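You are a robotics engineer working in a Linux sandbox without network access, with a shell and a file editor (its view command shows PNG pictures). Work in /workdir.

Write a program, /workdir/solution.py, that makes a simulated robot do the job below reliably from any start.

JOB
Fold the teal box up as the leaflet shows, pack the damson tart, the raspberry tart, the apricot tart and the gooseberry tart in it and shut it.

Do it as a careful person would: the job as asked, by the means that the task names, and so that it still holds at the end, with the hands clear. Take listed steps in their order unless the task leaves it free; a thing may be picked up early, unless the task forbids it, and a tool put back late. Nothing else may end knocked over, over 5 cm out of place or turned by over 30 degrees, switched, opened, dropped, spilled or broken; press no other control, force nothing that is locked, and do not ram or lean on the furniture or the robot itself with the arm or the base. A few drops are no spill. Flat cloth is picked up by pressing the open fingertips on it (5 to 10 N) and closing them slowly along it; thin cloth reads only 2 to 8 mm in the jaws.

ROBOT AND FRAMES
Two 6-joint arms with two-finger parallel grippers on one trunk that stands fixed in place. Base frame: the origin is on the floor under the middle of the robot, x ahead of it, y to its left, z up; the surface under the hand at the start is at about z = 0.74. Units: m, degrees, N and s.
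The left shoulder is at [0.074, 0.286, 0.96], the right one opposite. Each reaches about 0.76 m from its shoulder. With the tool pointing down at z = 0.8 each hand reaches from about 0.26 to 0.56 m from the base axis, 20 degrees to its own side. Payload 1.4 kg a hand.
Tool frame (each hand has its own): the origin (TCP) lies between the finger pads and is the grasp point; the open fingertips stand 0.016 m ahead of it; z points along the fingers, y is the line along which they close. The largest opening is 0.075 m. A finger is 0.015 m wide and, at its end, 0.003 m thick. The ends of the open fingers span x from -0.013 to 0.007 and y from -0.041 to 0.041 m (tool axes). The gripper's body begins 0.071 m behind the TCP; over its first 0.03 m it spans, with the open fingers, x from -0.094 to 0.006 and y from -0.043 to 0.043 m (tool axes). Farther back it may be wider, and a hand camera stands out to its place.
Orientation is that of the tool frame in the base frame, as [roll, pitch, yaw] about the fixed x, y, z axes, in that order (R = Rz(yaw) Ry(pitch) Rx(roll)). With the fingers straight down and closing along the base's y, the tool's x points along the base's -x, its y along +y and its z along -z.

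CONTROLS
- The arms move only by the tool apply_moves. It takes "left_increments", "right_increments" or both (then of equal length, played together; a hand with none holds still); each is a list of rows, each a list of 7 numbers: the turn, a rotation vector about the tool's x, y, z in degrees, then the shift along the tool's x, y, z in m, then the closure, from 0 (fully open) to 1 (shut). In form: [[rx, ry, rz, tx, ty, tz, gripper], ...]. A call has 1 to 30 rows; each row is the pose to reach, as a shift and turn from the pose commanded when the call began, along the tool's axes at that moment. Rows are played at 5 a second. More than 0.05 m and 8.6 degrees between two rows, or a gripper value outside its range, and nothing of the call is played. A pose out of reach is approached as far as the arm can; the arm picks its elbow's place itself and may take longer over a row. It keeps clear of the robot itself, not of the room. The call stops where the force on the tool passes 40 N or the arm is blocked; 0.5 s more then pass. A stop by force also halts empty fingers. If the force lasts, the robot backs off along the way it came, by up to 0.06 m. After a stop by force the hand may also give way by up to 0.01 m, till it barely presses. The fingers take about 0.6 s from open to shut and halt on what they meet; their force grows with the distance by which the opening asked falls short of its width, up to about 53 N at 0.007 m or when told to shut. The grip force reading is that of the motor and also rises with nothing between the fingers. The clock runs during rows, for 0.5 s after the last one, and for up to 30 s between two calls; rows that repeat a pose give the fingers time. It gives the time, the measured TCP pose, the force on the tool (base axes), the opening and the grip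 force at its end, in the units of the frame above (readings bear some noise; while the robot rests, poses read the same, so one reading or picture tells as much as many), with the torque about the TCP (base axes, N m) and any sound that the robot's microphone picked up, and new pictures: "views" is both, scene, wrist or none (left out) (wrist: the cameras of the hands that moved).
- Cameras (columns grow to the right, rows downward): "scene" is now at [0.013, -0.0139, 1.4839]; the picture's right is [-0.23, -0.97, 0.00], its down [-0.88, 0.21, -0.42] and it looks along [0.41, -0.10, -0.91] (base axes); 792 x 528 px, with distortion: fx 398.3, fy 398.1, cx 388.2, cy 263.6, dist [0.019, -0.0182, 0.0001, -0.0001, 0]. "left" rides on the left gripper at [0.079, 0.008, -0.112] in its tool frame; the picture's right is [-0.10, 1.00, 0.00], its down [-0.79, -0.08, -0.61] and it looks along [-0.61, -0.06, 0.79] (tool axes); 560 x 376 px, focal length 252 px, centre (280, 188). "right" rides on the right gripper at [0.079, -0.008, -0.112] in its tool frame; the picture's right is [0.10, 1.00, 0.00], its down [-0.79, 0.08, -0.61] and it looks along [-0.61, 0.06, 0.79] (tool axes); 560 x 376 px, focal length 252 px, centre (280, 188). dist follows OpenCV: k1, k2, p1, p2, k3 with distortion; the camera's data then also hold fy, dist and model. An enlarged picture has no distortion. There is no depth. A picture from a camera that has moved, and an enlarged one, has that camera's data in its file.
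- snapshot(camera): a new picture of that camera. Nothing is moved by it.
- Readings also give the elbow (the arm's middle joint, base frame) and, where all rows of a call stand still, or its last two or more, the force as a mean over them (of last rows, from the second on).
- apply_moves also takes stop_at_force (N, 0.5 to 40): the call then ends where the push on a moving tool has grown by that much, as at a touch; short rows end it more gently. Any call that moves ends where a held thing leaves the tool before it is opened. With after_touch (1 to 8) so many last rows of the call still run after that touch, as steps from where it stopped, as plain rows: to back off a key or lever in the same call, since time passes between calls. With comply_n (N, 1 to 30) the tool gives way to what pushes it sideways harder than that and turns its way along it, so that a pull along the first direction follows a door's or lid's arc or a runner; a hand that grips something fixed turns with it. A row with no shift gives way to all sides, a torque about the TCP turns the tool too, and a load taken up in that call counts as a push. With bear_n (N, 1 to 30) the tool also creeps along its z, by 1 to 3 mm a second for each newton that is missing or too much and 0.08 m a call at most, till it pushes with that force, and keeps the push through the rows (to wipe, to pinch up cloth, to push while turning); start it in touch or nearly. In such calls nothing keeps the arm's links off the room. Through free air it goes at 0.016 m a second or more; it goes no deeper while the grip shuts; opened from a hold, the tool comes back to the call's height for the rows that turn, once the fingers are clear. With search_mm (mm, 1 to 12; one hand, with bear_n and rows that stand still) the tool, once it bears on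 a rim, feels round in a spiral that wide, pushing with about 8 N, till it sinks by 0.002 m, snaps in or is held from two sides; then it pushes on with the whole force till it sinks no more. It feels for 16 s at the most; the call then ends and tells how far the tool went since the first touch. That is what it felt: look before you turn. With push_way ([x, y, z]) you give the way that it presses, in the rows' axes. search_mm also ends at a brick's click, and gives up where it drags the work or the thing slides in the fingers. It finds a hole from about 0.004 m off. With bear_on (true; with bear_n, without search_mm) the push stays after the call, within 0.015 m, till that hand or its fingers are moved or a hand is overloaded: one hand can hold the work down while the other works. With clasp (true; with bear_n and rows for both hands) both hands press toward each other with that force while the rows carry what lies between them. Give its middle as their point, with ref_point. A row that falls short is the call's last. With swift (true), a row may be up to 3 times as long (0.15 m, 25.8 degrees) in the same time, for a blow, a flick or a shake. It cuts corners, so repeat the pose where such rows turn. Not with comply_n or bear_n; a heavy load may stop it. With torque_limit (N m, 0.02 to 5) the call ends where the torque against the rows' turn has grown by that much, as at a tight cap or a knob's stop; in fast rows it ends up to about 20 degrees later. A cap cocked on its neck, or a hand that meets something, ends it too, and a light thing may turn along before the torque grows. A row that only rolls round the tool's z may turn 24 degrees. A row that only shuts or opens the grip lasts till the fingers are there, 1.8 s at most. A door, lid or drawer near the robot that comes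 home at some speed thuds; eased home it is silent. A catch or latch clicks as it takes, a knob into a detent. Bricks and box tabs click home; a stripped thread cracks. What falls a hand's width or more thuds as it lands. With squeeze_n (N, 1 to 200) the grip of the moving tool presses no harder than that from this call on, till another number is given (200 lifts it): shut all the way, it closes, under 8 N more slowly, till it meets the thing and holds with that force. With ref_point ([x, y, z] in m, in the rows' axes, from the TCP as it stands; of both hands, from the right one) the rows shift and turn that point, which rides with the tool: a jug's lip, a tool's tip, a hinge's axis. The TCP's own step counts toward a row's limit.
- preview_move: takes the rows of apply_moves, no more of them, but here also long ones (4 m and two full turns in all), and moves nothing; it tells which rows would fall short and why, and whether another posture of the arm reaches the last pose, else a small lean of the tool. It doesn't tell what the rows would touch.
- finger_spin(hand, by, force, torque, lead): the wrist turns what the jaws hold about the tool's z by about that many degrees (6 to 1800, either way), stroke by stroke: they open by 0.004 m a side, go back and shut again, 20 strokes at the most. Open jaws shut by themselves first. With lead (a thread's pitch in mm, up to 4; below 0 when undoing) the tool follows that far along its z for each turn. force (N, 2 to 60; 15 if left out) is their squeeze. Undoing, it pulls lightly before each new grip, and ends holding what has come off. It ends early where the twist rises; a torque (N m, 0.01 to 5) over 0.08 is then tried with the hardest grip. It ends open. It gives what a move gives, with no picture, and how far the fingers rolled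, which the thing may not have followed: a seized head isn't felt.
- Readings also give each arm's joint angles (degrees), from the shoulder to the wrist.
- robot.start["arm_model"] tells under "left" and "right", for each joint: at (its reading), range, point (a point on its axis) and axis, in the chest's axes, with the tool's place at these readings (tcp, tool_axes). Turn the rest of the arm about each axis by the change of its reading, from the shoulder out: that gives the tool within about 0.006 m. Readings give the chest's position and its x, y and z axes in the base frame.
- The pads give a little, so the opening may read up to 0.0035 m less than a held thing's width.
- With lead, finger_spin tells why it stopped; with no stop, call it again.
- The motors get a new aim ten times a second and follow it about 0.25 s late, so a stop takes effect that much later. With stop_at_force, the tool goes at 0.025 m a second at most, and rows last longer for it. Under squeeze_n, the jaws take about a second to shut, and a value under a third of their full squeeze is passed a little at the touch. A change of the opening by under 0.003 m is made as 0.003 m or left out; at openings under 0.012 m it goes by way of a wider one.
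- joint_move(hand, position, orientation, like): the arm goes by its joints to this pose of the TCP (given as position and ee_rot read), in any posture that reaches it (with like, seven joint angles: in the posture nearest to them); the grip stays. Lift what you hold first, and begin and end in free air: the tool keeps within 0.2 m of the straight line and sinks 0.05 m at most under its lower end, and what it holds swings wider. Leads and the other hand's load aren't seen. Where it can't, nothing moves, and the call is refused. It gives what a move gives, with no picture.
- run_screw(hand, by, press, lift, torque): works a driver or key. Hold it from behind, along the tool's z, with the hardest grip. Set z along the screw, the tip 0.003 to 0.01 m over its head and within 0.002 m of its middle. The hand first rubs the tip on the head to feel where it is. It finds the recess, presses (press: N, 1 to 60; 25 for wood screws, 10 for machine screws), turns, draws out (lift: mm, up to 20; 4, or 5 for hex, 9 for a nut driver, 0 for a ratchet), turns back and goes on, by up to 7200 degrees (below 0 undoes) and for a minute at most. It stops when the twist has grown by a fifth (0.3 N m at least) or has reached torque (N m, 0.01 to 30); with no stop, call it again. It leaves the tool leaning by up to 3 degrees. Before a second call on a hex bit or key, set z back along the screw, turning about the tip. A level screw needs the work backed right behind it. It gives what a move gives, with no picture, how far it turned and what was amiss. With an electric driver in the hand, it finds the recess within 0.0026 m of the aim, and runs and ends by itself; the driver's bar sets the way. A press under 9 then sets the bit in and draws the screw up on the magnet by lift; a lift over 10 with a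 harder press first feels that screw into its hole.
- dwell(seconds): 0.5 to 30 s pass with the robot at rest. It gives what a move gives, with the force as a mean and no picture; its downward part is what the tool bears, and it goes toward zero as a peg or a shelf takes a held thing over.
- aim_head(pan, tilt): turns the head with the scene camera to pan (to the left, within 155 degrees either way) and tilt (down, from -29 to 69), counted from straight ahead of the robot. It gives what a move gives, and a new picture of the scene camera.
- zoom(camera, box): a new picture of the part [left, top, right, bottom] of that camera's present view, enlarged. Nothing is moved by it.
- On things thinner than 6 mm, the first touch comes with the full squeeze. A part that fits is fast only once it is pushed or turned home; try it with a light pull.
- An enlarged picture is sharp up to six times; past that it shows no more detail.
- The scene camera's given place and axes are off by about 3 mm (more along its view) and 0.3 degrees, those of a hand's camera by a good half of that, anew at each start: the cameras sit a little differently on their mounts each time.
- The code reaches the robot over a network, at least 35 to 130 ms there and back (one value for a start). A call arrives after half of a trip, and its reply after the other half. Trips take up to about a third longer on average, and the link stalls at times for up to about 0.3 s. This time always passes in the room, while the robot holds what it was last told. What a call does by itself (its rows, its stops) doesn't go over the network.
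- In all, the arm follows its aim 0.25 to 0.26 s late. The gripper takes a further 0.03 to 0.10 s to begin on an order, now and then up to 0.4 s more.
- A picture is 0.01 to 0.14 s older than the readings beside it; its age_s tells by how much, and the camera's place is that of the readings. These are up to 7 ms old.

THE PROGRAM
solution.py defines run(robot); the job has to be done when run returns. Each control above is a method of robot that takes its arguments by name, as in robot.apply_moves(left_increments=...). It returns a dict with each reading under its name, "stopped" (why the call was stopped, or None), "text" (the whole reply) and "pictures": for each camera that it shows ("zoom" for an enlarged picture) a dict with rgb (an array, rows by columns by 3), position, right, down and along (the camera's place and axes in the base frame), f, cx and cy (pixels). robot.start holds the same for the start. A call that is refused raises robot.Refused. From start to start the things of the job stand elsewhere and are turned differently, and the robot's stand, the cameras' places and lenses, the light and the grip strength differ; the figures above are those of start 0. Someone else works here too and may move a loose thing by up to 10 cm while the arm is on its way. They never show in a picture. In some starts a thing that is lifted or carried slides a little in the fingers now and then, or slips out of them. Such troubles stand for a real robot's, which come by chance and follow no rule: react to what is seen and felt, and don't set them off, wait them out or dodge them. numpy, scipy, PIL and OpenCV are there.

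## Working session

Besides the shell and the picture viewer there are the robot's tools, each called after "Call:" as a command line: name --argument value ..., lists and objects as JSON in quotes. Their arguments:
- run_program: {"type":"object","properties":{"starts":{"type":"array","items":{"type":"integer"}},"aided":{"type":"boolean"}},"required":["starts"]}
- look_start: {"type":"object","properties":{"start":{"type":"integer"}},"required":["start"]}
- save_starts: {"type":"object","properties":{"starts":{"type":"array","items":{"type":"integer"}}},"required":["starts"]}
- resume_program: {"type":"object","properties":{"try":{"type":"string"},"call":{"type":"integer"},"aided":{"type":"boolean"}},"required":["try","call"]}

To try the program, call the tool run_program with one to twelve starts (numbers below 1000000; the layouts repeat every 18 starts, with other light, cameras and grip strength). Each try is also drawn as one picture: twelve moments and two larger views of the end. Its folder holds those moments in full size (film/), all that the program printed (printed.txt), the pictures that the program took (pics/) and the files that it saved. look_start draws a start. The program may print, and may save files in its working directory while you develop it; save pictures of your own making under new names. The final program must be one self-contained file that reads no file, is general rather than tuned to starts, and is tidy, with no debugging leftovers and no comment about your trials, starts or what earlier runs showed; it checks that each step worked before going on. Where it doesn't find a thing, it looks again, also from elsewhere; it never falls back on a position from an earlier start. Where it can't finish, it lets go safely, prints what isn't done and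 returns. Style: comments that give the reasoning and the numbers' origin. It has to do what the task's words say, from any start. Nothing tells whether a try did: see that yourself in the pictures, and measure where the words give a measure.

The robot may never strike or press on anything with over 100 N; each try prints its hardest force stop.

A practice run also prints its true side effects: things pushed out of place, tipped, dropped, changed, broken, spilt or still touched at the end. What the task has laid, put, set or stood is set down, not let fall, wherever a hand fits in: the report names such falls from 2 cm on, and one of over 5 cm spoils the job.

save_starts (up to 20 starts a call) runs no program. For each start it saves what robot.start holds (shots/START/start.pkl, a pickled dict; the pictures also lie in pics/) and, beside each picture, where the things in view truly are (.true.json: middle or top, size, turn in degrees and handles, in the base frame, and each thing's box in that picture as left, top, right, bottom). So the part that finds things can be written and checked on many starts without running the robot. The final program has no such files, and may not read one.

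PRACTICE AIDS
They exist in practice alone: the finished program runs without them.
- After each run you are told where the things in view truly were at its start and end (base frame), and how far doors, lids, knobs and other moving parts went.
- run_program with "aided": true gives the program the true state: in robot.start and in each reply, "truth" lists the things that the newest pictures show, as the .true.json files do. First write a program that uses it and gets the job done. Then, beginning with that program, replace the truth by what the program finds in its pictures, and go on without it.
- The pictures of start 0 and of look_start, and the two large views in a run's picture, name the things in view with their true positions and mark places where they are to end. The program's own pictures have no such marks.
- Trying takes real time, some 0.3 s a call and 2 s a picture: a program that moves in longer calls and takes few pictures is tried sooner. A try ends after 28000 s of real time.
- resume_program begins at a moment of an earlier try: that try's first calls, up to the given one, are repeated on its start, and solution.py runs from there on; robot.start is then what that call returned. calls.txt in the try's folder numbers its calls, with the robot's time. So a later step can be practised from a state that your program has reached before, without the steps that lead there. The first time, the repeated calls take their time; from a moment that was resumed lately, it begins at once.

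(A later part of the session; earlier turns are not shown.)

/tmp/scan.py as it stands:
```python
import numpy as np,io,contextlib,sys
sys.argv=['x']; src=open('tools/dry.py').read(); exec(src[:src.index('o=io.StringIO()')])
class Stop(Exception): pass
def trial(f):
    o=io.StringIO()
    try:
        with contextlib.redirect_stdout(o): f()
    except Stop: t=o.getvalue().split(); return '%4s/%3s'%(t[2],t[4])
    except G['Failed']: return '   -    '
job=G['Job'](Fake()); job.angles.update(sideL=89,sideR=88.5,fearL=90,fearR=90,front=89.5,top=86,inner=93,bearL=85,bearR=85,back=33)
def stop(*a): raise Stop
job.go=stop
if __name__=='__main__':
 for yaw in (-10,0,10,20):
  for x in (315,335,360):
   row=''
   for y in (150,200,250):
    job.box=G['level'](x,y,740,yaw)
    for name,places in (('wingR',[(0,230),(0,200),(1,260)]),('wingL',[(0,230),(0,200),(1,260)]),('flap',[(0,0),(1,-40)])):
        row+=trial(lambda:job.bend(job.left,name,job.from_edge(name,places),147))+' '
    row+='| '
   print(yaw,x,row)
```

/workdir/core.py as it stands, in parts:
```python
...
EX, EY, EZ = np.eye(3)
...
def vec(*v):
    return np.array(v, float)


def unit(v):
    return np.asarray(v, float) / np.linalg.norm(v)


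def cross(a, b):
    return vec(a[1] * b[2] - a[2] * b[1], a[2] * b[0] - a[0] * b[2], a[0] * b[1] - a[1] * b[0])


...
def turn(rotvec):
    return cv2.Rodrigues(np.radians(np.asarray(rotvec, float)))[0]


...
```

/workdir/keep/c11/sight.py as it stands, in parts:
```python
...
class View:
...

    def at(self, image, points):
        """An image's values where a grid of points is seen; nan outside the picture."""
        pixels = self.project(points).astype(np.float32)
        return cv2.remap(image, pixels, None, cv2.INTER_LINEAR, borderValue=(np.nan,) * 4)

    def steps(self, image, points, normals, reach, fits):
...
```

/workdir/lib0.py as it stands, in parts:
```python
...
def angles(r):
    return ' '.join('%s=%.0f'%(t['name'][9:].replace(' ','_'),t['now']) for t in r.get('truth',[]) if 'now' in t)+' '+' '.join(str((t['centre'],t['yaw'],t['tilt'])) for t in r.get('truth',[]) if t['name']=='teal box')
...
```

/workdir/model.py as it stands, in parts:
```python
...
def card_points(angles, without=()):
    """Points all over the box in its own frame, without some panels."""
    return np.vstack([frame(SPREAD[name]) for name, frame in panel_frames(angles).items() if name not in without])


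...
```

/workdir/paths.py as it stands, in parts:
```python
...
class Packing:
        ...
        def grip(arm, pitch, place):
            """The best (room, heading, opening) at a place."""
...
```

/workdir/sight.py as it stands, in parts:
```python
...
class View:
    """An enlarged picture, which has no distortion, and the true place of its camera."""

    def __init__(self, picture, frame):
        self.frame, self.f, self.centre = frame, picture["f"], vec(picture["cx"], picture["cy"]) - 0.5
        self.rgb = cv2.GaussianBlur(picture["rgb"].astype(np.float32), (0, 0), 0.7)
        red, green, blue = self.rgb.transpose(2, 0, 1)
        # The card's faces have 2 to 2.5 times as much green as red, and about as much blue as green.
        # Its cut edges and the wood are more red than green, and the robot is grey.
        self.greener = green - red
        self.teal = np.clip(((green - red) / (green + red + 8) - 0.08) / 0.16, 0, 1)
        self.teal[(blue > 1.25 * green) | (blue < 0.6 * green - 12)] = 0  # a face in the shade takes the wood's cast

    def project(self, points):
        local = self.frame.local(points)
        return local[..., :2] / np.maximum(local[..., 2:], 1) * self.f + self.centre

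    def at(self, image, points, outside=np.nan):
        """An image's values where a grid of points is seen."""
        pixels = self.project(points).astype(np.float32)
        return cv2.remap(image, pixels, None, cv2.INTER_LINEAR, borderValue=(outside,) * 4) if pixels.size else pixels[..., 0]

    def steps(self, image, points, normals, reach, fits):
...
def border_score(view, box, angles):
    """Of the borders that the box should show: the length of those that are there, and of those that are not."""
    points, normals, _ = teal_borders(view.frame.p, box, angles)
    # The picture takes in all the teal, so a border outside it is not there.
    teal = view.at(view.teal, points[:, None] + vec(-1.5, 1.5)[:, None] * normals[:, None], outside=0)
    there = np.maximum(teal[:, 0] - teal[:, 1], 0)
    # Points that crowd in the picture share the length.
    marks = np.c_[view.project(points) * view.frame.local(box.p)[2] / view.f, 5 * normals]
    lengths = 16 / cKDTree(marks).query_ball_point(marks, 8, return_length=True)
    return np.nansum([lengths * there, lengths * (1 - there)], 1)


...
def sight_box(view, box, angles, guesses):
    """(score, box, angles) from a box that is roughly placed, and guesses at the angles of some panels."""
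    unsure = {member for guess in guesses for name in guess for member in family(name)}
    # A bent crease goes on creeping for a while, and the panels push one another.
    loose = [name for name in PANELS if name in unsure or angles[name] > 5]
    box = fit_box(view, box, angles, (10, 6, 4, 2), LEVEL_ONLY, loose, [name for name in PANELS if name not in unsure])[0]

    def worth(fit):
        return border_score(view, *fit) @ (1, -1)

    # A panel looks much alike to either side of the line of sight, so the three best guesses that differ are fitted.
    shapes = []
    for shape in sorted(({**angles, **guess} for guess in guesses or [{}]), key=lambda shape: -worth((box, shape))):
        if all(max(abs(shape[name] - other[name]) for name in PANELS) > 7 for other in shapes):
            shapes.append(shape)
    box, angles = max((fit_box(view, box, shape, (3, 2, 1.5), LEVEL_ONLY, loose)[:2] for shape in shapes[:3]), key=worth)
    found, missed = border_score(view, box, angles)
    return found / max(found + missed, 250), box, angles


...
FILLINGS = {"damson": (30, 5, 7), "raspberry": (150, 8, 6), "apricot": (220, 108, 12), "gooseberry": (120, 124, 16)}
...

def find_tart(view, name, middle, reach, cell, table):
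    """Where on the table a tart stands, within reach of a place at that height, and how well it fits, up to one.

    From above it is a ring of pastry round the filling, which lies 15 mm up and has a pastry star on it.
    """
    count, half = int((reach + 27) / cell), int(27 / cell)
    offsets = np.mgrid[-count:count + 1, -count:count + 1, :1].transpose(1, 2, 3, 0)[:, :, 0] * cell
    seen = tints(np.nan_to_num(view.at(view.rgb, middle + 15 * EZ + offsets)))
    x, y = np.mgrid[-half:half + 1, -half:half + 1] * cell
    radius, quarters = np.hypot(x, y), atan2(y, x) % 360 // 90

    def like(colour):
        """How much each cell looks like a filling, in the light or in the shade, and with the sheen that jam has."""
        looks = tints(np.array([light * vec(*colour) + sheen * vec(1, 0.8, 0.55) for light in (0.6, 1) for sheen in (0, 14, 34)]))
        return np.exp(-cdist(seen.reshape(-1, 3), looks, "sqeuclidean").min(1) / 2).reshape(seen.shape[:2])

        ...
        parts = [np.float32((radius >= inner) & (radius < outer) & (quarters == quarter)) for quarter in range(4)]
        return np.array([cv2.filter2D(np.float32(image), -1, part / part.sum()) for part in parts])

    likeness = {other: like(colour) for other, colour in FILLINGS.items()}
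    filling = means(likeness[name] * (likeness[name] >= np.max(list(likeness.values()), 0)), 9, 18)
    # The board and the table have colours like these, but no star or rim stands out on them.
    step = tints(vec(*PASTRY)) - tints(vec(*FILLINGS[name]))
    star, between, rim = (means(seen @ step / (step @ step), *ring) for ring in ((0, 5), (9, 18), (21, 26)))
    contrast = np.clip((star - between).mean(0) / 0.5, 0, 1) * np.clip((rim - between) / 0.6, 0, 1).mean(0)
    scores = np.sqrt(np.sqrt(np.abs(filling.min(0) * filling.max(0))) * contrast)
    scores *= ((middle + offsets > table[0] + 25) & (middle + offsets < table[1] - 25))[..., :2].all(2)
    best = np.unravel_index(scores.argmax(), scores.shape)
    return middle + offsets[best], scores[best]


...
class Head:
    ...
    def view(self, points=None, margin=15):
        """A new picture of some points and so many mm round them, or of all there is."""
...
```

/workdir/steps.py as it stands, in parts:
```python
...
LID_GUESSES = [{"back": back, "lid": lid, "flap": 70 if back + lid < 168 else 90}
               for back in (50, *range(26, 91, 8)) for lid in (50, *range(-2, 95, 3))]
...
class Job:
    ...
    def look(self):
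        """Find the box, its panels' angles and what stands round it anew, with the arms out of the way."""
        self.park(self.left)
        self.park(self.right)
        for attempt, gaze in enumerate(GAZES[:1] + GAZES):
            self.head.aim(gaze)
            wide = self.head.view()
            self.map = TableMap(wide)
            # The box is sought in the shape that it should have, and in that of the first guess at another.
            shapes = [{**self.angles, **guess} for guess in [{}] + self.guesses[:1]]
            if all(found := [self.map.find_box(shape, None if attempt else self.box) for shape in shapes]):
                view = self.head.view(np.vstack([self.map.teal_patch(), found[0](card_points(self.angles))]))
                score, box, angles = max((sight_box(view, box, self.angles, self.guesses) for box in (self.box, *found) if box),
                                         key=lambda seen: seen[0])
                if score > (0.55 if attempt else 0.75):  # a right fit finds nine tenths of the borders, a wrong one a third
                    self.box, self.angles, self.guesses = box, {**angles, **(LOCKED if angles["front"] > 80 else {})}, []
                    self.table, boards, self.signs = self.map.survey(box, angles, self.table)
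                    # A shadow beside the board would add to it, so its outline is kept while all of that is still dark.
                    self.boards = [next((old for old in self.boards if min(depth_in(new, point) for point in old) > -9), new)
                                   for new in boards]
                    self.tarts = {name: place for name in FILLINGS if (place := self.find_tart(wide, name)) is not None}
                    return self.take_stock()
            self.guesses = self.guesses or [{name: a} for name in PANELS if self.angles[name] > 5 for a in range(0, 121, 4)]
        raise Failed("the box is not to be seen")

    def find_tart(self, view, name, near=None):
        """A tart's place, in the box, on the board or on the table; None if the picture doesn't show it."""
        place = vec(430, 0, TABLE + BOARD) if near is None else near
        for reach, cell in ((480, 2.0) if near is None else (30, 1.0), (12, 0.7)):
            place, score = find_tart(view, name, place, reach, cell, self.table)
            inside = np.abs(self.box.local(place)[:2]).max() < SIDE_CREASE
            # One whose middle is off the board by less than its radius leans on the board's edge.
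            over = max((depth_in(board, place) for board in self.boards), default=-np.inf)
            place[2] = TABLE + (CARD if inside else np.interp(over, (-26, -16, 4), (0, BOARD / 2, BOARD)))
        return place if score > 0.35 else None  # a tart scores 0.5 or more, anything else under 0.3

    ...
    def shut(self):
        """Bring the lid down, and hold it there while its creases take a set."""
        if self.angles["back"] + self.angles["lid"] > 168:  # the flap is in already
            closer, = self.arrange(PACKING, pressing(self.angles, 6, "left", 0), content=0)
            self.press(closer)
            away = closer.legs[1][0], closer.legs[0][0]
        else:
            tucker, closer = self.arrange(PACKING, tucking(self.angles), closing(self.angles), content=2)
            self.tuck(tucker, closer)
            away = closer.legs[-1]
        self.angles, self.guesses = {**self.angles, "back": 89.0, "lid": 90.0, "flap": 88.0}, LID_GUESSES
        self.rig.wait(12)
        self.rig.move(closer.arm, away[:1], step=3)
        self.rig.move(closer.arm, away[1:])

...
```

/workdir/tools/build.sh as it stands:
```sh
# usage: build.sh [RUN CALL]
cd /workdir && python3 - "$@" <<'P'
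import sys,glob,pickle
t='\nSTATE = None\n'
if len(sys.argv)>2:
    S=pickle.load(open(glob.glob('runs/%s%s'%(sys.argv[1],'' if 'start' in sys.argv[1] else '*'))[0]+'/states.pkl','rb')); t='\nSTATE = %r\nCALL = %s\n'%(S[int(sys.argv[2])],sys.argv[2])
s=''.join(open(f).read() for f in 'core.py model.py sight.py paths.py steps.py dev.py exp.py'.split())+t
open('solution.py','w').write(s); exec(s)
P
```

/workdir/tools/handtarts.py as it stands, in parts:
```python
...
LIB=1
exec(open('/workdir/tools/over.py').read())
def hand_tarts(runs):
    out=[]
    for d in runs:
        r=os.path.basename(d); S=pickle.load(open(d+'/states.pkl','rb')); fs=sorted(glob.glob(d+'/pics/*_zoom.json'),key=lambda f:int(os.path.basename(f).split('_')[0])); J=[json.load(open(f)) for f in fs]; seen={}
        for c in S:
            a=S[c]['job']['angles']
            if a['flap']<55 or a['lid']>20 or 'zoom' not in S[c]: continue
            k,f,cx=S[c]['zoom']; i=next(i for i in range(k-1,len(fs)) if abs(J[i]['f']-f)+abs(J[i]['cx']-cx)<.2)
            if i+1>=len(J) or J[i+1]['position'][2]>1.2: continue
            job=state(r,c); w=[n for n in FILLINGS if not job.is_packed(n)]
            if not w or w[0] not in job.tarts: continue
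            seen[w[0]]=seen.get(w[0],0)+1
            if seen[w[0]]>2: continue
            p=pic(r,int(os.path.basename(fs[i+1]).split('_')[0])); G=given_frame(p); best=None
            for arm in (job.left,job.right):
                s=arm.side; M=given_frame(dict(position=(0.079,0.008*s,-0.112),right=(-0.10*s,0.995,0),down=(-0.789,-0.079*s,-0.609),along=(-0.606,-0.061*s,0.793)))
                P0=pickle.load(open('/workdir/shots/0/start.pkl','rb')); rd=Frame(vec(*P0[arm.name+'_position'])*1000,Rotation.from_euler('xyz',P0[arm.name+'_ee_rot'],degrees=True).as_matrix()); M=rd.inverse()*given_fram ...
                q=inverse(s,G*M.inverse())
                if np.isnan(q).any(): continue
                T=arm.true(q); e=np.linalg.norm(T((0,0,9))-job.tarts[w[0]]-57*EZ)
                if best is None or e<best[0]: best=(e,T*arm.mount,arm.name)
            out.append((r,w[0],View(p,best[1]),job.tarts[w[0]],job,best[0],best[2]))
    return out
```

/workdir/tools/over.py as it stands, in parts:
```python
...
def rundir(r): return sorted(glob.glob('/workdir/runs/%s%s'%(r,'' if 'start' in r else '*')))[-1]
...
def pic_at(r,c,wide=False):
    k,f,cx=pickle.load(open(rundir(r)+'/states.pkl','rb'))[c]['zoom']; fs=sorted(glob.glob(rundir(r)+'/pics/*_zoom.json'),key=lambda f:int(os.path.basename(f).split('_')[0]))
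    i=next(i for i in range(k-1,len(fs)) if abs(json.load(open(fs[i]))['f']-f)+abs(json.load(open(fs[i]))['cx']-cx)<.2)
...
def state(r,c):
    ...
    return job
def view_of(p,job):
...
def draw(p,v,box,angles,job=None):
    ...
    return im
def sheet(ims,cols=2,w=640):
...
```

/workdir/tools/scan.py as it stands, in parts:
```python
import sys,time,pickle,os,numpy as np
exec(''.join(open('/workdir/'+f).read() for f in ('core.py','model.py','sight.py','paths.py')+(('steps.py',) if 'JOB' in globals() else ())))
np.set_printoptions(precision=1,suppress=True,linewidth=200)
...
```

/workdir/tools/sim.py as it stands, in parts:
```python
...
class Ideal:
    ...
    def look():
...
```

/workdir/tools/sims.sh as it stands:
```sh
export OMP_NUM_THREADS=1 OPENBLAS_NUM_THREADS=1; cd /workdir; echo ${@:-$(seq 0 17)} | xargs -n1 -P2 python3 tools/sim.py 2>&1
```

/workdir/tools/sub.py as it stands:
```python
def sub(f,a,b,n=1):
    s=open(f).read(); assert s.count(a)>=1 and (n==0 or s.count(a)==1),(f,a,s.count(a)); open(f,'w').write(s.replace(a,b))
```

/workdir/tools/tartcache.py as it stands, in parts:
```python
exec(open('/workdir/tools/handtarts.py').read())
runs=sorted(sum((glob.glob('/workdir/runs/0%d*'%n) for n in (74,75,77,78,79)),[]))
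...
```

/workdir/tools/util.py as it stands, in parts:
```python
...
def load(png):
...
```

View /tmp/tarts.png

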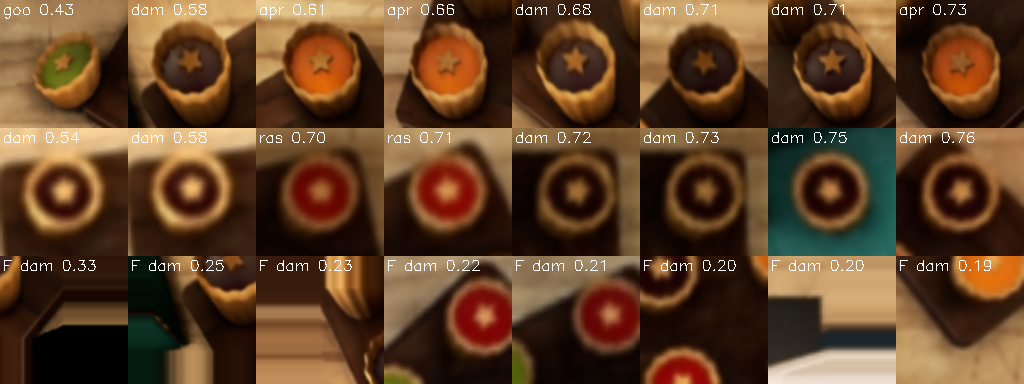

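```bash
cd /workdir && python3 - <<'P'
exec(open('/workdir/tools/sub.py').read())
sub('sight.py','''    contrast = np.clip((star - between).mean(0) / 0.5, 0, 1) * np.clip((rim - between) / 0.6, 0, 1).mean(0)
''','''    contrast = np.tanh(3 * np.maximum([star - between, rim - between], 0)).mean(1).prod(0)
''')
sub('sight.py','middle + 15 * EZ + offsets','middle + 17 * EZ + offsets')
sub('sight.py','From above it is a ring of pastry round the filling, which lies 15 mm up and has a pastry star on it.','From above it is a rim of pastry round the filling, with a pastry star in the middle, all some 17 mm up.')
old={}; exec(''.join(open('/workdir/keep/c11/'+f).read() for f in ('core.py','model.py','sight.py')),old)
exec(open('/workdir/tools/handtarts.py').read())
E=[]
for r,name,v,place,job,e,arm in hand_tarts(sorted(glob.glob('/workdir/runs/079*')+glob.glob('/workdir/runs/075*')+glob.glob('/workdir/runs/074*'))):
    p,s=find_tart(v,name,place,30,1.0,job.table); p,s=find_tart(v,name,p,12,.7,job.table); q,t=old['find_tart'](v,name,p,12,.7,job.table); d=unit((p-v.frame.p)*(1,1,0))
    if s>.3: E.append(((p-q)@d,(p-q)@cross(EZ,d),s*100))
E=np.array(E); print(E.mean(0),E.std(0),E.min(0),E.max(0), np.sort(E[:,2])[:5])
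for r,c in (('079_start1',642),('079_start41',602),('079_start45',603),('079_start50',595)):
    job=state(r,c); v=view_of(pic_at(r,c),job); cs=list(pickle.load(open(rundir(r)+'/states.pkl','rb'))); prev=state(r,cs[cs.index(c)-1])
    s,b,a=sight_box(v,prev.box,{**prev.angles,'back':89.,'lid':90.,'flap':88.},LID_GUESSES); print(r,round(s,2),{k:round(a[k],1) for k in ('back','lid','flap')},[round(float(find_tart(view_of(pic_at(r,c,True),job),n,vec(430,0,752),480,2.,job.table)[1]),2) for n in FILLINGS])
for r,c in (('079_start45',471),('079_start67',469),('079_start50',467),('079_start67',174)):
    job=state(r,c); print(r,border_score(view_of(pic_at(r,c),job),job.box,job.angles))
P
```

```text
[-2.8 -0.4 83.5] [1.3 1.  9.7] [-5.3 -2.5 44.2] [-0.2  1.9 95.6] [44.2 67.1 67.7 72.6 75.1]
079_start1 0.81 {'back': np.float64(91.5), 'lid': np.float64(92.6), 'flap': np.float64(96.3)} [0.18, 0.0, 0.02, 0.01]
079_start41 0.95 {'back': np.float64(87.5), 'lid': np.float64(92.2), 'flap': np.float64(90.0)} [0.16, 0.0, 0.1, 0.01]
079_start45 0.81 {'back': np.float64(91.6), 'lid': np.float64(88.1), 'flap': np.float64(90.0)} [0.18, 0.0, 0.04, 0.01]
079_start50 0.79 {'back': np.float64(92.7), 'lid': np.float64(91.6), 'flap': np.float64(95.9)} [0.23, 0.0, 0.0, 0.0]
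079_start45 [1140.8  376.4]
079_start67 [1005.   476.8]
079_start50 [1279.9  103.9]
079_start67 [1853.2  507.4]
```

```bash
cd /workdir && python3 - <<'P'
exec(open('/workdir/tools/sub.py').read())
sub('sight.py','''    def at(self, image, points, outside=np.nan):
        """An image's values where a grid of points is seen."""
        pixels = self.project(points).astype(np.float32)
        return cv2.remap(image, pixels, None, cv2.INTER_LINEAR, borderValue=(outside,) * 4) if pixels.size else pixels[..., 0]
''','''    def at(self, image, points):
        """An image's values where a grid of points is seen; nan outside the picture."""
        pixels = self.project(points).astype(np.float32)
        return cv2.remap(image, pixels, None, cv2.INTER_LINEAR, borderValue=(np.nan,) * 4) if pixels.size else pixels[..., 0]
''')
sub('sight.py','''    # The picture takes in all the teal, so a border outside it is not there.
    teal = view.at(view.teal, points[:, None] + vec(-1.5, 1.5)[:, None] * normals[:, None], outside=0)
''','''    near, wide = (one.at(one.teal, points[:, None] + vec(-1.5, 1.5)[:, None] * normals[:, None]) for one in (view, view.whole))
    teal = np.where(np.isnan(near), wide, near)
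''')
sub('sight.py','''    """An enlarged picture, which has no distortion, and the true place of its camera."""

    def __init__(self, picture, frame):
''','''    """An enlarged picture, which has no distortion, the true place of its camera, and the view that it is a part of."""

    def __init__(self, picture, frame):
        self.whole = self
''')
sub('sight.py','for shape in shapes[:3]), key=worth)','for shape in [angles] + shapes[:3]), key=worth)')
sub('sight.py','for guess in guesses or [{}]), key','for guess in guesses), key')
sub('sight.py','so the three best guesses that differ are fitted.','so the three best guesses that differ are tried.')
sub('steps.py','''found[0](card_points(self.angles))]))
''','''found[0](card_points(self.angles))]))
                view.whole = wide
''')
sub('steps.py','"back": 89.0, "lid": 90.0, "flap": 88.0}','"back": 87.5, "lid": 92.0, "flap": 90.0}')
sub('steps.py','# a tart scores 0.5 or more, anything else under 0.3','# a tart scores 0.55 or more, anything else about 0.2')
LIB=1; exec(open('/workdir/tools/over.py').read())
def V(r,c,job):
    v=view_of(pic_at(r,c),job); v.whole=view_of(pic_at(r,c,True),job); return v
for r in ('079_start1','079_start41','079_start45','079_start50','075_start10','075_start38','074_start12','072','073','069','070'):
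  try:
    S=pickle.load(open(rundir(r)+'/states.pkl','rb')); cs=list(S)
    for c in cs:
        if S[c]['job']['angles']['lid']<20: continue
        job=state(r,c); prev=state(r,cs[max(cs.index(c)-1,0)])
        s,b,a=sight_box(V(r,c,job),prev.box,{**prev.angles,'back':87.5,'lid':92.,'flap':90.},LID_GUESSES); print(r,c,round(s,2),*[round(a[k],1) for k in ('back','lid','flap')],'was',*[round(job.angles[k],1) for k in ('back','lid','flap')])
  except Exception as e: print(r,repr(e))
for r,c in (('079_start45',471),('079_start67',469),('079_start50',467),('079_start67',174)):
    job=state(r,c); print(r,border_score(V(r,c,job),job.box,job.angles))
ims=[]
for r,c in (('079_start67',469),('079_start67',174)):
    job=state(r,c); p=pic_at(r,c); ims.append(draw(p,view_of(p,job),job.box,job.angles,job))
sheet(ims)
P
```

```text
079_start1 642 0.94 88.8 95.0 92.2 was 88.9 59.0 71.4
079_start41 602 0.94 87.1 92.3 90.0 was 87.9 93.2 90.0
079_start45 603 0.94 87.1 92.5 90.0 was 87.1 92.5 90.0
079_start50 595 0.95 86.6 97.6 91.2 was 87.4 96.8 91.5
075_start10 637 0.95 86.6 97.4 89.4 was 86.9 97.0 88.6
075_start38 575 0.95 89.8 94.5 91.3 was 92.4 88.4 88.1
074_start12 666 0.96 85.6 98.5 90.6 was 85.6 93.7 90.0
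072 730 0.92 42.0 46.0 87.0 was 43.7 44.1 89.2
072 760 0.95 86.9 87.0 90.0 was 86.7 87.3 89.2
073 728 0.96 90.0 92.1 90.0 was 90.4 89.9 87.3
070 728 0.93 45.6 43.5 88.0 was 46.4 42.5 89.6
070 763 0.52 60.4 46.4 66.0 was 90.7 93.6 89.6
079_start45 [1140.8  376.4]
079_start67 [1005.   476.8]
079_start50 [1279.9  103.9]
079_start67 [1853.2  507.4]
```

View /tmp/a.png

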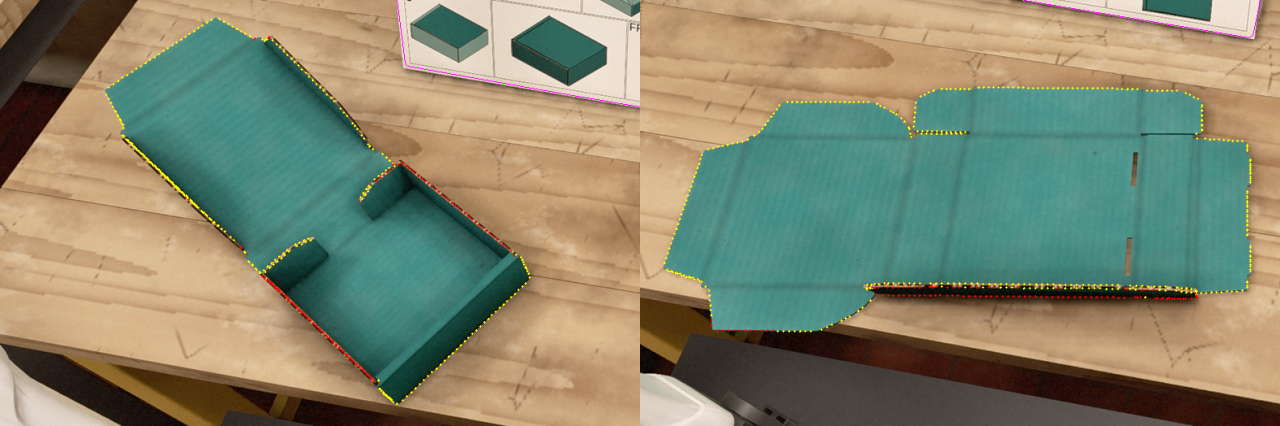

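```bash
cd /workdir && python3 - <<'P'
LIB=1; exec(open('/workdir/tools/over.py').read())
r,c='070',763
job=state(r,728); job.table=job.table or [vec(243,-470,740),vec(760,740,740)]; job.angles.update(back=87.5,lid=92.,flap=90.); job.guesses=LID_GUESSES
job.left.parked=job.right.parked=True; job.head.aim=lambda g:None; job.head.view=lambda pts=None,m=0:view_of(pic_at(r,c,pts is None),job)
t=time.time(); job.look(); print(time.time()-t,{k:round(job.angles[k],1) for k in ('back','lid','flap')},job.tarts)
p=pic_at(r,c); sheet([draw(p,view_of(p,job),job.box,job.angles,job)])
P
```

```text
26.22198486328125 {'back': np.float64(47.7), 'lid': np.float64(48.9), 'flap': np.float64(73.9)} {'damson': array([448.2, 115.4, 743. ]), 'raspberry': array([379.5,  99.4, 743. ]), 'apricot': array([465.6,  48.7, 743. ]), 'gooseberry': array([396.9,  30.7, 743. ])}
```

View /tmp/a.png

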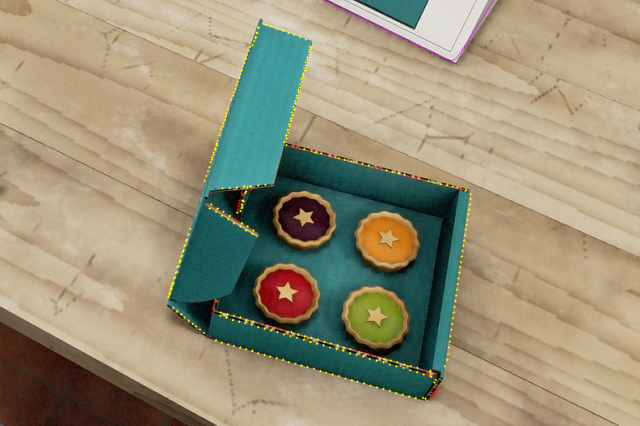

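```bash
cd /workdir
sh tools/build.sh && (SEED=3 SHOVE=100 sh tools/sims.sh > /tmp/shove.log 2>&1 &)
```

```text
(no output)
```

Call:
run_program --starts '[72,75,76,78,79,80,83,84,85,87,88,89]' --aided true

```text
start 72: the program ran to its end; ended at 1862 s after 646 calls; force stops 0; side effects: none; picture: runs/080_start72/film.png
truly, at the start (base frame, m): teal box middle [0.368, 0.126, 0.741], turned 37.0 degrees; damson tart middle [0.396, -0.217, 0.761], turned -147.0 degrees; teal box inside top [0.367, 0.127, 0.743], turned 37.0 degrees; raspberry tart middle [0.326, -0.263, 0.761], turned -124.0 degrees; apricot tart middle [0.445, -0.292, 0.761], turned -101.0 degrees; gooseberry tart middle [0.375, -0.338, 0.761], turned -78.0 degrees; teal box left side middle [0.284, 0.063, 0.741], turned to 0.0 degrees (shut 90.0, open 0.0); teal box left front ear middle [0.351, -0.027, 0.741], turned to -0.0 degrees (shut 90.0, open 0.0); teal box left back ear middle [0.218, 0.151, 0.741], turned to 0.0 degrees (shut 90.0, open 0.0); cooling board middle [0.385, -0.278, 0.746], turned -147.0 degrees; teal box front wall middle [0.435, 0.037, 0.741], turned to -0.0 degrees (shut 90.0, open 0.0); teal box back wall middle [0.302, 0.215, 0.741], turned to -0.0 degrees (shut 90.0, open 0.0); teal box wall top middle [0.451, 0.015, 0.741], turned to -0.0 degrees (shut 90.0, open 0.0); teal box inner wall middle [0.467, -0.006, 0.741], turned to 0.0 degrees (shut 90.0, open 0.0); teal box left lid wing middle [0.16, 0.244, 0.741], turned to 0.0 degrees (shut 90.0, open 0.0); teal box right side middle [0.453, 0.189, 0.741], turned to 0.0 degrees (shut 90.0, open 0.0)
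truly, at the end (base frame, m): teal box middle [0.424, 0.14, 0.741], turned 14.0 degrees; damson tart middle [0.447, 0.183, 0.752], turned -147.0 degrees; raspberry tart middle [0.467, 0.115, 0.752], turned -169.0 degrees; apricot tart middle [0.38, 0.163, 0.752], turned -71.0 degrees; gooseberry tart middle [0.403, 0.093, 0.752], turned 27.0 degrees
truly, parts that move: teal box left side turns from 90 (shut) to 0 (open) degrees: 0 at the start, 0 to 133.4 on the way, 89.7 at the end; teal box left front ear turns from 90 (shut) to 0 (open) degrees: -0 at the start, -1.1 to 149.3 on the way, 89.6 at the end; teal box left back ear turns from 90 (shut) to 0 (open) degrees: 0 at the start, -0.1 to 150 on the way, 87.6 at the end; teal box front wall turns from 90 (shut) to 0 (open) degrees: -0 at the start, -0 to 91.3 on the way, 89.4 at the end; teal box back wall turns from 90 (shut) to 0 (open) degrees: -0 at the start, -0.9 to 90.5 on the way, 86.5 at the end; teal box wall top turns from 90 (shut) to 0 (open) degrees: -0 at the start, -0 to 96.4 on the way, 83.8 at the end; teal box inner wall turns from 90 (shut) to 0 (open) degrees: 0 at the start, 0 to 106.1 on the way, 95.3 at the end; teal box left lid wing turns from 90 (shut) to 0 (open) degrees: 0 at the start, 0 to 148 on the way, 87.8 at the end






































































































































































































































































































































































































































































































































































































































































































































































































































































































































































































































































































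
















































































































































































































































































































































































































































































































































































































































































































































































































































































































































































































































































































































































































































































































































































































































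#646 s95 (421 138 14) back=87 lid=93 flap=90

start 75: the program ran to its end; ended at 21 s after 16 calls; force stops 0; side effects: none; picture: runs/080_start75/film.png
truly, at the start (base frame, m): teal box middle [0.518, 0.296, 0.741], turned -12.0 degrees; damson tart middle [0.49, -0.148, 0.761], turned 27.0 degrees; teal box inside top [0.518, 0.298, 0.743], turned -12.0 degrees; raspberry tart middle [0.564, -0.11, 0.761], turned 50.0 degrees; apricot tart middle [0.449, -0.067, 0.761], turned 73.0 degrees; gooseberry tart middle [0.524, -0.029, 0.761], turned 96.0 degrees; teal box left front ear middle [0.391, 0.209, 0.741], turned to -0.0 degrees (shut 90.0, open 0.0); teal box front wall middle [0.495, 0.188, 0.741], turned to -0.0 degrees (shut 90.0, open 0.0); teal box left side middle [0.415, 0.319, 0.741], turned to 0.0 degrees (shut 90.0, open 0.0); teal box wall top middle [0.489, 0.161, 0.741], turned to -0.0 degrees (shut 90.0, open 0.0); teal box inner wall middle [0.483, 0.135, 0.741], turned to 0.0 degrees (shut 90.0, open 0.0); teal box right front ear middle [0.597, 0.164, 0.741], turned to -0.0 degrees (shut 90.0, open 0.0); teal box left back ear middle [0.438, 0.426, 0.741], turned to 0.0 degrees (shut 90.0, open 0.0); teal box right side middle [0.621, 0.274, 0.741], turned to 0.0 degrees (shut 90.0, open 0.0); teal box back wall middle [0.541, 0.405, 0.741], turned to -0.0 degrees (shut 90.0, open 0.0); cooling board middle [0.507, -0.088, 0.746], turned 27.0 degrees
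truly, at the end (base frame, m): teal box middle [0.518, 0.296, 0.741], turned -12.0 degrees; damson tart middle [0.49, -0.148, 0.761], turned 27.0 degrees; teal box inside top [0.518, 0.298, 0.743], turned -12.0 degrees; raspberry tart middle [0.564, -0.11, 0.761], turned 50.0 degrees; apricot tart middle [0.449, -0.067, 0.761], turned 73.0 degrees; gooseberry tart middle [0.524, -0.029, 0.761], turned 96.0 degrees; teal box left lid wing middle [0.471, 0.531, 0.741], turned to 0.0 degrees (shut 90.0, open 0.0); teal box left back ear middle [0.438, 0.426, 0.741], turned to 0.0 degrees (shut 90.0, open 0.0)
truly, parts that move: teal box left front ear turns from 90 (shut) to 0 (open) degrees: -0 at the start, -0 to -0 on the way, -0 at the end; teal box front wall turns from 90 (shut) to 0 (open) degrees: -0 at the start, -0 to -0 on the way, -0 at the end; teal box left side turns from 90 (shut) to 0 (open) degrees: 0 at the start, 0 to 0 on the way, 0 at the end; teal box wall top turns from 90 (shut) to 0 (open) degrees: -0 at the start, -0 to -0 on the way, -0 at the end; teal box inner wall turns from 90 (shut) to 0 (open) degrees: 0 at the start, 0 to 0 on the way, 0 at the end; teal box right front ear turns from 90 (shut) to 0 (open) degrees: -0 at the start, -0 to -0 on the way, -0 at the end; teal box left back ear turns from 90 (shut) to 0 (open) degrees: 0 at the start, 0 to 0 on the way, 0 at the end; teal box right side turns from 90 (shut) to 0 (open) degrees: 0 at the start, 0 to 0 on the way, 0 at the end














































































































































































































































































































































































































































































































































































































































































































































































































































































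




















































































































































































































































































































































































































































































































































































































































































































































































































































































































































































































































































































































































































































































































































































































































































































































































































































































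FAILED the box is not to be seen

start 76: the program ran to its end; ended at 1874 s after 635 calls; force stops 0; side effects: none; picture: runs/080_start76/film.png
truly, at the start (base frame, m): teal box middle [0.325, 0.297, 0.741], turned 14.0 degrees; damson tart middle [0.512, -0.078, 0.761], turned -174.0 degrees; teal box inside top [0.324, 0.298, 0.743], turned 14.0 degrees; raspberry tart middle [0.429, -0.087, 0.761], turned -151.0 degrees; apricot tart middle [0.522, -0.167, 0.761], turned -128.0 degrees; gooseberry tart middle [0.438, -0.176, 0.761], turned -105.0 degrees; teal box wall top middle [0.358, 0.163, 0.741], turned to -0.0 degrees (shut 90.0, open 0.0); teal box front wall middle [0.352, 0.189, 0.741], turned to -0.0 degrees (shut 90.0, open 0.0); teal box inner wall middle [0.365, 0.136, 0.741], turned to 0.0 degrees (shut 90.0, open 0.0); teal box left front ear middle [0.25, 0.162, 0.741], turned to -0.0 degrees (shut 90.0, open 0.0); teal box right front ear middle [0.454, 0.213, 0.741], turned to -0.0 degrees (shut 90.0, open 0.0); cooling board middle [0.475, -0.127, 0.746], turned -174.0 degrees; teal box left side middle [0.222, 0.271, 0.741], turned to 0.0 degrees (shut 90.0, open 0.0); teal box right side middle [0.427, 0.322, 0.741], turned to 0.0 degrees (shut 90.0, open 0.0); teal box back wall middle [0.298, 0.404, 0.741], turned to -0.0 degrees (shut 90.0, open 0.0); box leaflet middle [0.665, 0.255, 0.873], turned -75.0 degrees
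truly, at the end (base frame, m): teal box middle [0.418, 0.139, 0.741], turned 15.0 degrees; damson tart middle [0.443, 0.184, 0.752], turned -156.0 degrees; teal box inside top [0.418, 0.14, 0.743], turned 15.0 degrees; raspberry tart middle [0.373, 0.164, 0.752], turned -136.0 degrees; apricot tart middle [0.461, 0.117, 0.752], turned -143.0 degrees; gooseberry tart middle [0.393, 0.095, 0.752], turned -61.0 degrees; wooden peg middle [0.3, -0.92, 0.748], turned -75.0 degrees
truly, parts that move: teal box wall top turns from 90 (shut) to 0 (open) degrees: -0 at the start, -0 to 97.5 on the way, 84 at the end; teal box front wall turns from 90 (shut) to 0 (open) degrees: -0 at the start, -0 to 91 on the way, 89.4 at the end; teal box inner wall turns from 90 (shut) to 0 (open) degrees: 0 at the start, 0 to 106.5 on the way, 95 at the end; teal box left front ear turns from 90 (shut) to 0 (open) degrees: -0 at the start, -0.7 to 149.2 on the way, 89.6 at the end; teal box right front ear turns from 90 (shut) to 0 (open) degrees: -0 at the start, -0.1 to 145 on the way, 89.6 at the end; teal box left side turns from 90 (shut) to 0 (open) degrees: 0 at the start, 0 to 132.1 on the way, 89.5 at the end; teal box right side turns from 90 (shut) to 0 (open) degrees: 0 at the start, 0 to 133.5 on the way, 89.8 at the end; teal box back wall turns from 90 (shut) to 0 (open) degrees: -0 at the start, -0.2 to 90.5 on the way, 87.5 at the end










































































































































































































































































































































































































































































































































































































































































































































































































































































































































































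












































































































































































































































































































































































































































































































































































































































































































































































































































































































































































































































































































































































































































































































































































































































































































































































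#635 s95 (421 138 15) back=88 lid=94 flap=89

start 78: the program ran to its end; ended at 1631 s after 601 calls; force stops 0; side effects: none; picture: runs/080_start78/film.png
truly, at the start (base frame, m): teal box middle [0.347, 0.221, 0.741], turned -36.0 degrees; damson tart middle [0.572, -0.27, 0.761], turned 91.0 degrees; teal box inside top [0.348, 0.222, 0.743], turned -36.0 degrees; raspberry tart middle [0.57, -0.186, 0.761], turned 114.0 degrees; apricot tart middle [0.482, -0.272, 0.761], turned 137.0 degrees; gooseberry tart middle [0.48, -0.188, 0.761], turned 160.0 degrees; teal box inner wall middle [0.249, 0.088, 0.741], turned to 0.0 degrees (shut 90.0, open 0.0); teal box wall top middle [0.265, 0.109, 0.741], turned to -0.0 degrees (shut 90.0, open 0.0); teal box front wall middle [0.282, 0.132, 0.741], turned to -0.0 degrees (shut 90.0, open 0.0); teal box right front ear middle [0.366, 0.068, 0.741], turned to -0.0 degrees (shut 90.0, open 0.0); teal box left front ear middle [0.195, 0.193, 0.741], turned to -0.0 degrees (shut 90.0, open 0.0); teal box right side middle [0.432, 0.158, 0.741], turned to 0.0 degrees (shut 90.0, open 0.0); teal box left side middle [0.262, 0.283, 0.741], turned to 0.0 degrees (shut 90.0, open 0.0); teal box back wall middle [0.413, 0.31, 0.741], turned to -0.0 degrees (shut 90.0, open 0.0); teal box right back ear middle [0.497, 0.247, 0.741], turned to 0.0 degrees (shut 90.0, open 0.0); teal box left back ear middle [0.327, 0.372, 0.741], turned to 0.0 degrees (shut 90.0, open 0.0)
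truly, at the end (base frame, m): teal box middle [0.418, 0.141, 0.741], turned 15.0 degrees; damson tart middle [0.441, 0.186, 0.752], turned 106.0 degrees; teal box inside top [0.417, 0.142, 0.743], turned 15.0 degrees; apricot tart middle [0.459, 0.117, 0.752], turned 122.0 degrees; gooseberry tart middle [0.391, 0.096, 0.752], turned -155.0 degrees
truly, parts that move: teal box inner wall turns from 90 (shut) to 0 (open) degrees: 0 at the start, 0 to 105.7 on the way, 94.5 at the end; teal box wall top turns from 90 (shut) to 0 (open) degrees: -0 at the start, -0 to 97.4 on the way, 84.6 at the end; teal box front wall turns from 90 (shut) to 0 (open) degrees: -0 at the start, -0.1 to 91 on the way, 89.4 at the end; teal box right front ear turns from 90 (shut) to 0 (open) degrees: -0 at the start, -0.1 to 147.9 on the way, 89.6 at the end; teal box left front ear turns from 90 (shut) to 0 (open) degrees: -0 at the start, -0.6 to 149.8 on the way, 89.6 at the end; teal box right side turns from 90 (shut) to 0 (open) degrees: 0 at the start, 0 to 132.6 on the way, 89.2 at the end; teal box left side turns from 90 (shut) to 0 (open) degrees: 0 at the start, 0 to 132.6 on the way, 89.8 at the end; teal box back wall turns from 90 (shut) to 0 (open) degrees: -0 at the start, -0.8 to 90.5 on the way, 87.3 at the end



































































































































































































































































































































































































































































































































































































































































































































































































































































































































































































































































































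



















































































































































































































































































































































































































































































































































































































































































































































































































































































































































































































































































































































































































































































































































































































































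#601 s94 (421 136 15) back=87 lid=95 flap=91

start 79: the program ran to its end; ended at 1787 s after 627 calls; force stops 0; side effects: sr tart gooseberry broken; picture: runs/080_start79/film.png
truly, at the start (base frame, m): teal box middle [0.488, 0.114, 0.741], turned -16.0 degrees; damson tart middle [0.429, -0.376, 0.761], turned 12.0 degrees; teal box inside top [0.489, 0.116, 0.743], turned -16.0 degrees; raspberry tart middle [0.511, -0.358, 0.761], turned 35.0 degrees; apricot tart middle [0.41, -0.288, 0.761], turned 58.0 degrees; gooseberry tart middle [0.492, -0.27, 0.761], turned 81.0 degrees; teal box left front ear middle [0.356, 0.035, 0.741], turned to -0.0 degrees (shut 90.0, open 0.0); teal box left side middle [0.387, 0.143, 0.741], turned to 0.0 degrees (shut 90.0, open 0.0); teal box front wall middle [0.458, 0.008, 0.741], turned to -0.0 degrees (shut 90.0, open 0.0); teal box wall top middle [0.45, -0.019, 0.741], turned to -0.0 degrees (shut 90.0, open 0.0); teal box inner wall middle [0.443, -0.045, 0.741], turned to 0.0 degrees (shut 90.0, open 0.0); teal box left back ear middle [0.417, 0.249, 0.741], turned to 0.0 degrees (shut 90.0, open 0.0); teal box right front ear middle [0.559, -0.023, 0.741], turned to -0.0 degrees (shut 90.0, open 0.0); teal box back wall middle [0.518, 0.221, 0.741], turned to -0.0 degrees (shut 90.0, open 0.0); cooling board middle [0.46, -0.323, 0.746], turned 12.0 degrees; teal box right side middle [0.59, 0.085, 0.741], turned to 0.0 degrees (shut 90.0, open 0.0)
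truly, at the end (base frame, m): teal box middle [0.43, 0.111, 0.741], turned 15.0 degrees; damson tart middle [0.454, 0.152, 0.752], turned 28.0 degrees; teal box inside top [0.43, 0.113, 0.743], turned 15.0 degrees; raspberry tart middle [0.474, 0.087, 0.752], turned 21.0 degrees; apricot tart middle [0.388, 0.137, 0.752], turned 74.0 degrees; gooseberry tart middle [0.407, 0.068, 0.752], turned 131.0 degrees
truly, parts that move: teal box left front ear turns from 90 (shut) to 0 (open) degrees: -0 at the start, -1.2 to 148.4 on the way, 89.6 at the end; teal box left side turns from 90 (shut) to 0 (open) degrees: 0 at the start, 0 to 131.3 on the way, 89.4 at the end; teal box front wall turns from 90 (shut) to 0 (open) degrees: -0 at the start, -0 to 90.8 on the way, 89.4 at the end; teal box wall top turns from 90 (shut) to 0 (open) degrees: -0 at the start, -0 to 96.9 on the way, 82.9 at the end; teal box inner wall turns from 90 (shut) to 0 (open) degrees: 0 at the start, 0 to 105.9 on the way, 96.1 at the end; teal box left back ear turns from 90 (shut) to 0 (open) degrees: 0 at the start, 0 to 149.5 on the way, 87.3 at the end; teal box right front ear turns from 90 (shut) to 0 (open) degrees: -0 at the start, -0 to 145.7 on the way, 89.6 at the end; teal box back wall turns from 90 (shut) to 0 (open) degrees: -0 at the start, -1.4 to 90.5 on the way, 87.4 at the end





































































































































































































































































































































































































































































































































































































































































































































































































































































































































































































































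

















































































































































































































































































































































































































































































































































































































































































































































































































































































































































































































































































































































































































































































































































































































































































































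#627 s95 (425 116 15) back=90 lid=94 flap=91

start 80: the program ran to its end; ended at 3148 s after 979 calls; force stops 0; side effects: none; picture: runs/080_start80/film.png
truly, at the start (base frame, m): teal box middle [0.388, 0.035, 0.741], turned -2.0 degrees; damson tart middle [0.526, -0.325, 0.761], turned -32.0 degrees; teal box inside top [0.388, 0.037, 0.743], turned -2.0 degrees; raspberry tart middle [0.598, -0.369, 0.761], turned -9.0 degrees; apricot tart middle [0.574, -0.248, 0.761], turned 14.0 degrees; gooseberry tart middle [0.645, -0.293, 0.761], turned 37.0 degrees; teal box left side middle [0.282, 0.039, 0.741], turned to 0.0 degrees (shut 90.0, open 0.0); teal box left back ear middle [0.286, 0.149, 0.741], turned to 0.0 degrees (shut 90.0, open 0.0); teal box left front ear middle [0.278, -0.074, 0.741], turned to -0.0 degrees (shut 90.0, open 0.0); teal box back wall middle [0.391, 0.146, 0.741], turned to -0.0 degrees (shut 90.0, open 0.0); teal box front wall middle [0.384, -0.076, 0.741], turned to -0.0 degrees (shut 90.0, open 0.0); teal box wall top middle [0.383, -0.103, 0.741], turned to -0.0 degrees (shut 90.0, open 0.0); teal box left lid wing middle [0.3, 0.258, 0.741], turned to 0.0 degrees (shut 90.0, open 0.0); teal box inner wall middle [0.382, -0.13, 0.741], turned to 0.0 degrees (shut 90.0, open 0.0); teal box right side middle [0.493, 0.031, 0.741], turned to 0.0 degrees (shut 90.0, open 0.0); teal box lid middle [0.395, 0.251, 0.741], turned to 0.0 degrees (shut 90.0, open 0.0)
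truly, at the end (base frame, m): teal box middle [0.466, -0.026, 0.741], turned 12.0 degrees; damson tart middle [0.497, 0.019, 0.752], turned -19.0 degrees; teal box inside top [0.466, -0.024, 0.743], turned 12.0 degrees; raspberry tart middle [0.426, 0.003, 0.752], turned 3.0 degrees; apricot tart middle [0.512, -0.056, 0.752], turned -17.0 degrees; gooseberry tart middle [0.445, -0.073, 0.752], turned 20.0 degrees
truly, parts that move: teal box left side turns from 90 (shut) to 0 (open) degrees: 0 at the start, 0 to 132 on the way, 89.2 at the end; teal box left back ear turns from 90 (shut) to 0 (open) degrees: 0 at the start, -0.1 to 149 on the way, 88 at the end; teal box left front ear turns from 90 (shut) to 0 (open) degrees: -0 at the start, -0.1 to 147.4 on the way, 89.6 at the end; teal box back wall turns from 90 (shut) to 0 (open) degrees: -0 at the start, -1.3 to 90.5 on the way, 52.6 at the end; teal box front wall turns from 90 (shut) to 0 (open) degrees: -0 at the start, -0 to 91 on the way, 89.4 at the end; teal box wall top turns from 90 (shut) to 0 (open) degrees: -0 at the start, -0 to 96.3 on the way, 85.2 at the end; teal box left lid wing turns from 90 (shut) to 0 (open) degrees: 0 at the start, 0 to 148.2 on the way, 86.8 at the end; teal box inner wall turns from 90 (shut) to 0 (open) degrees: 0 at the start, 0 to 105.4 on the way, 93.9 at the end








































































































































































































































































































































































































































































































































































































































































































































































































































































































































































































































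



































































































































































































































































































































































































































































































































































































































































































































































































































































































































































































































































































































































































































































































































































































































































































































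FAILED shutting the lid

start 83: the program ran to its end; ended at 1827 s after 641 calls; force stops 0; side effects: none; picture: runs/080_start83/film.png
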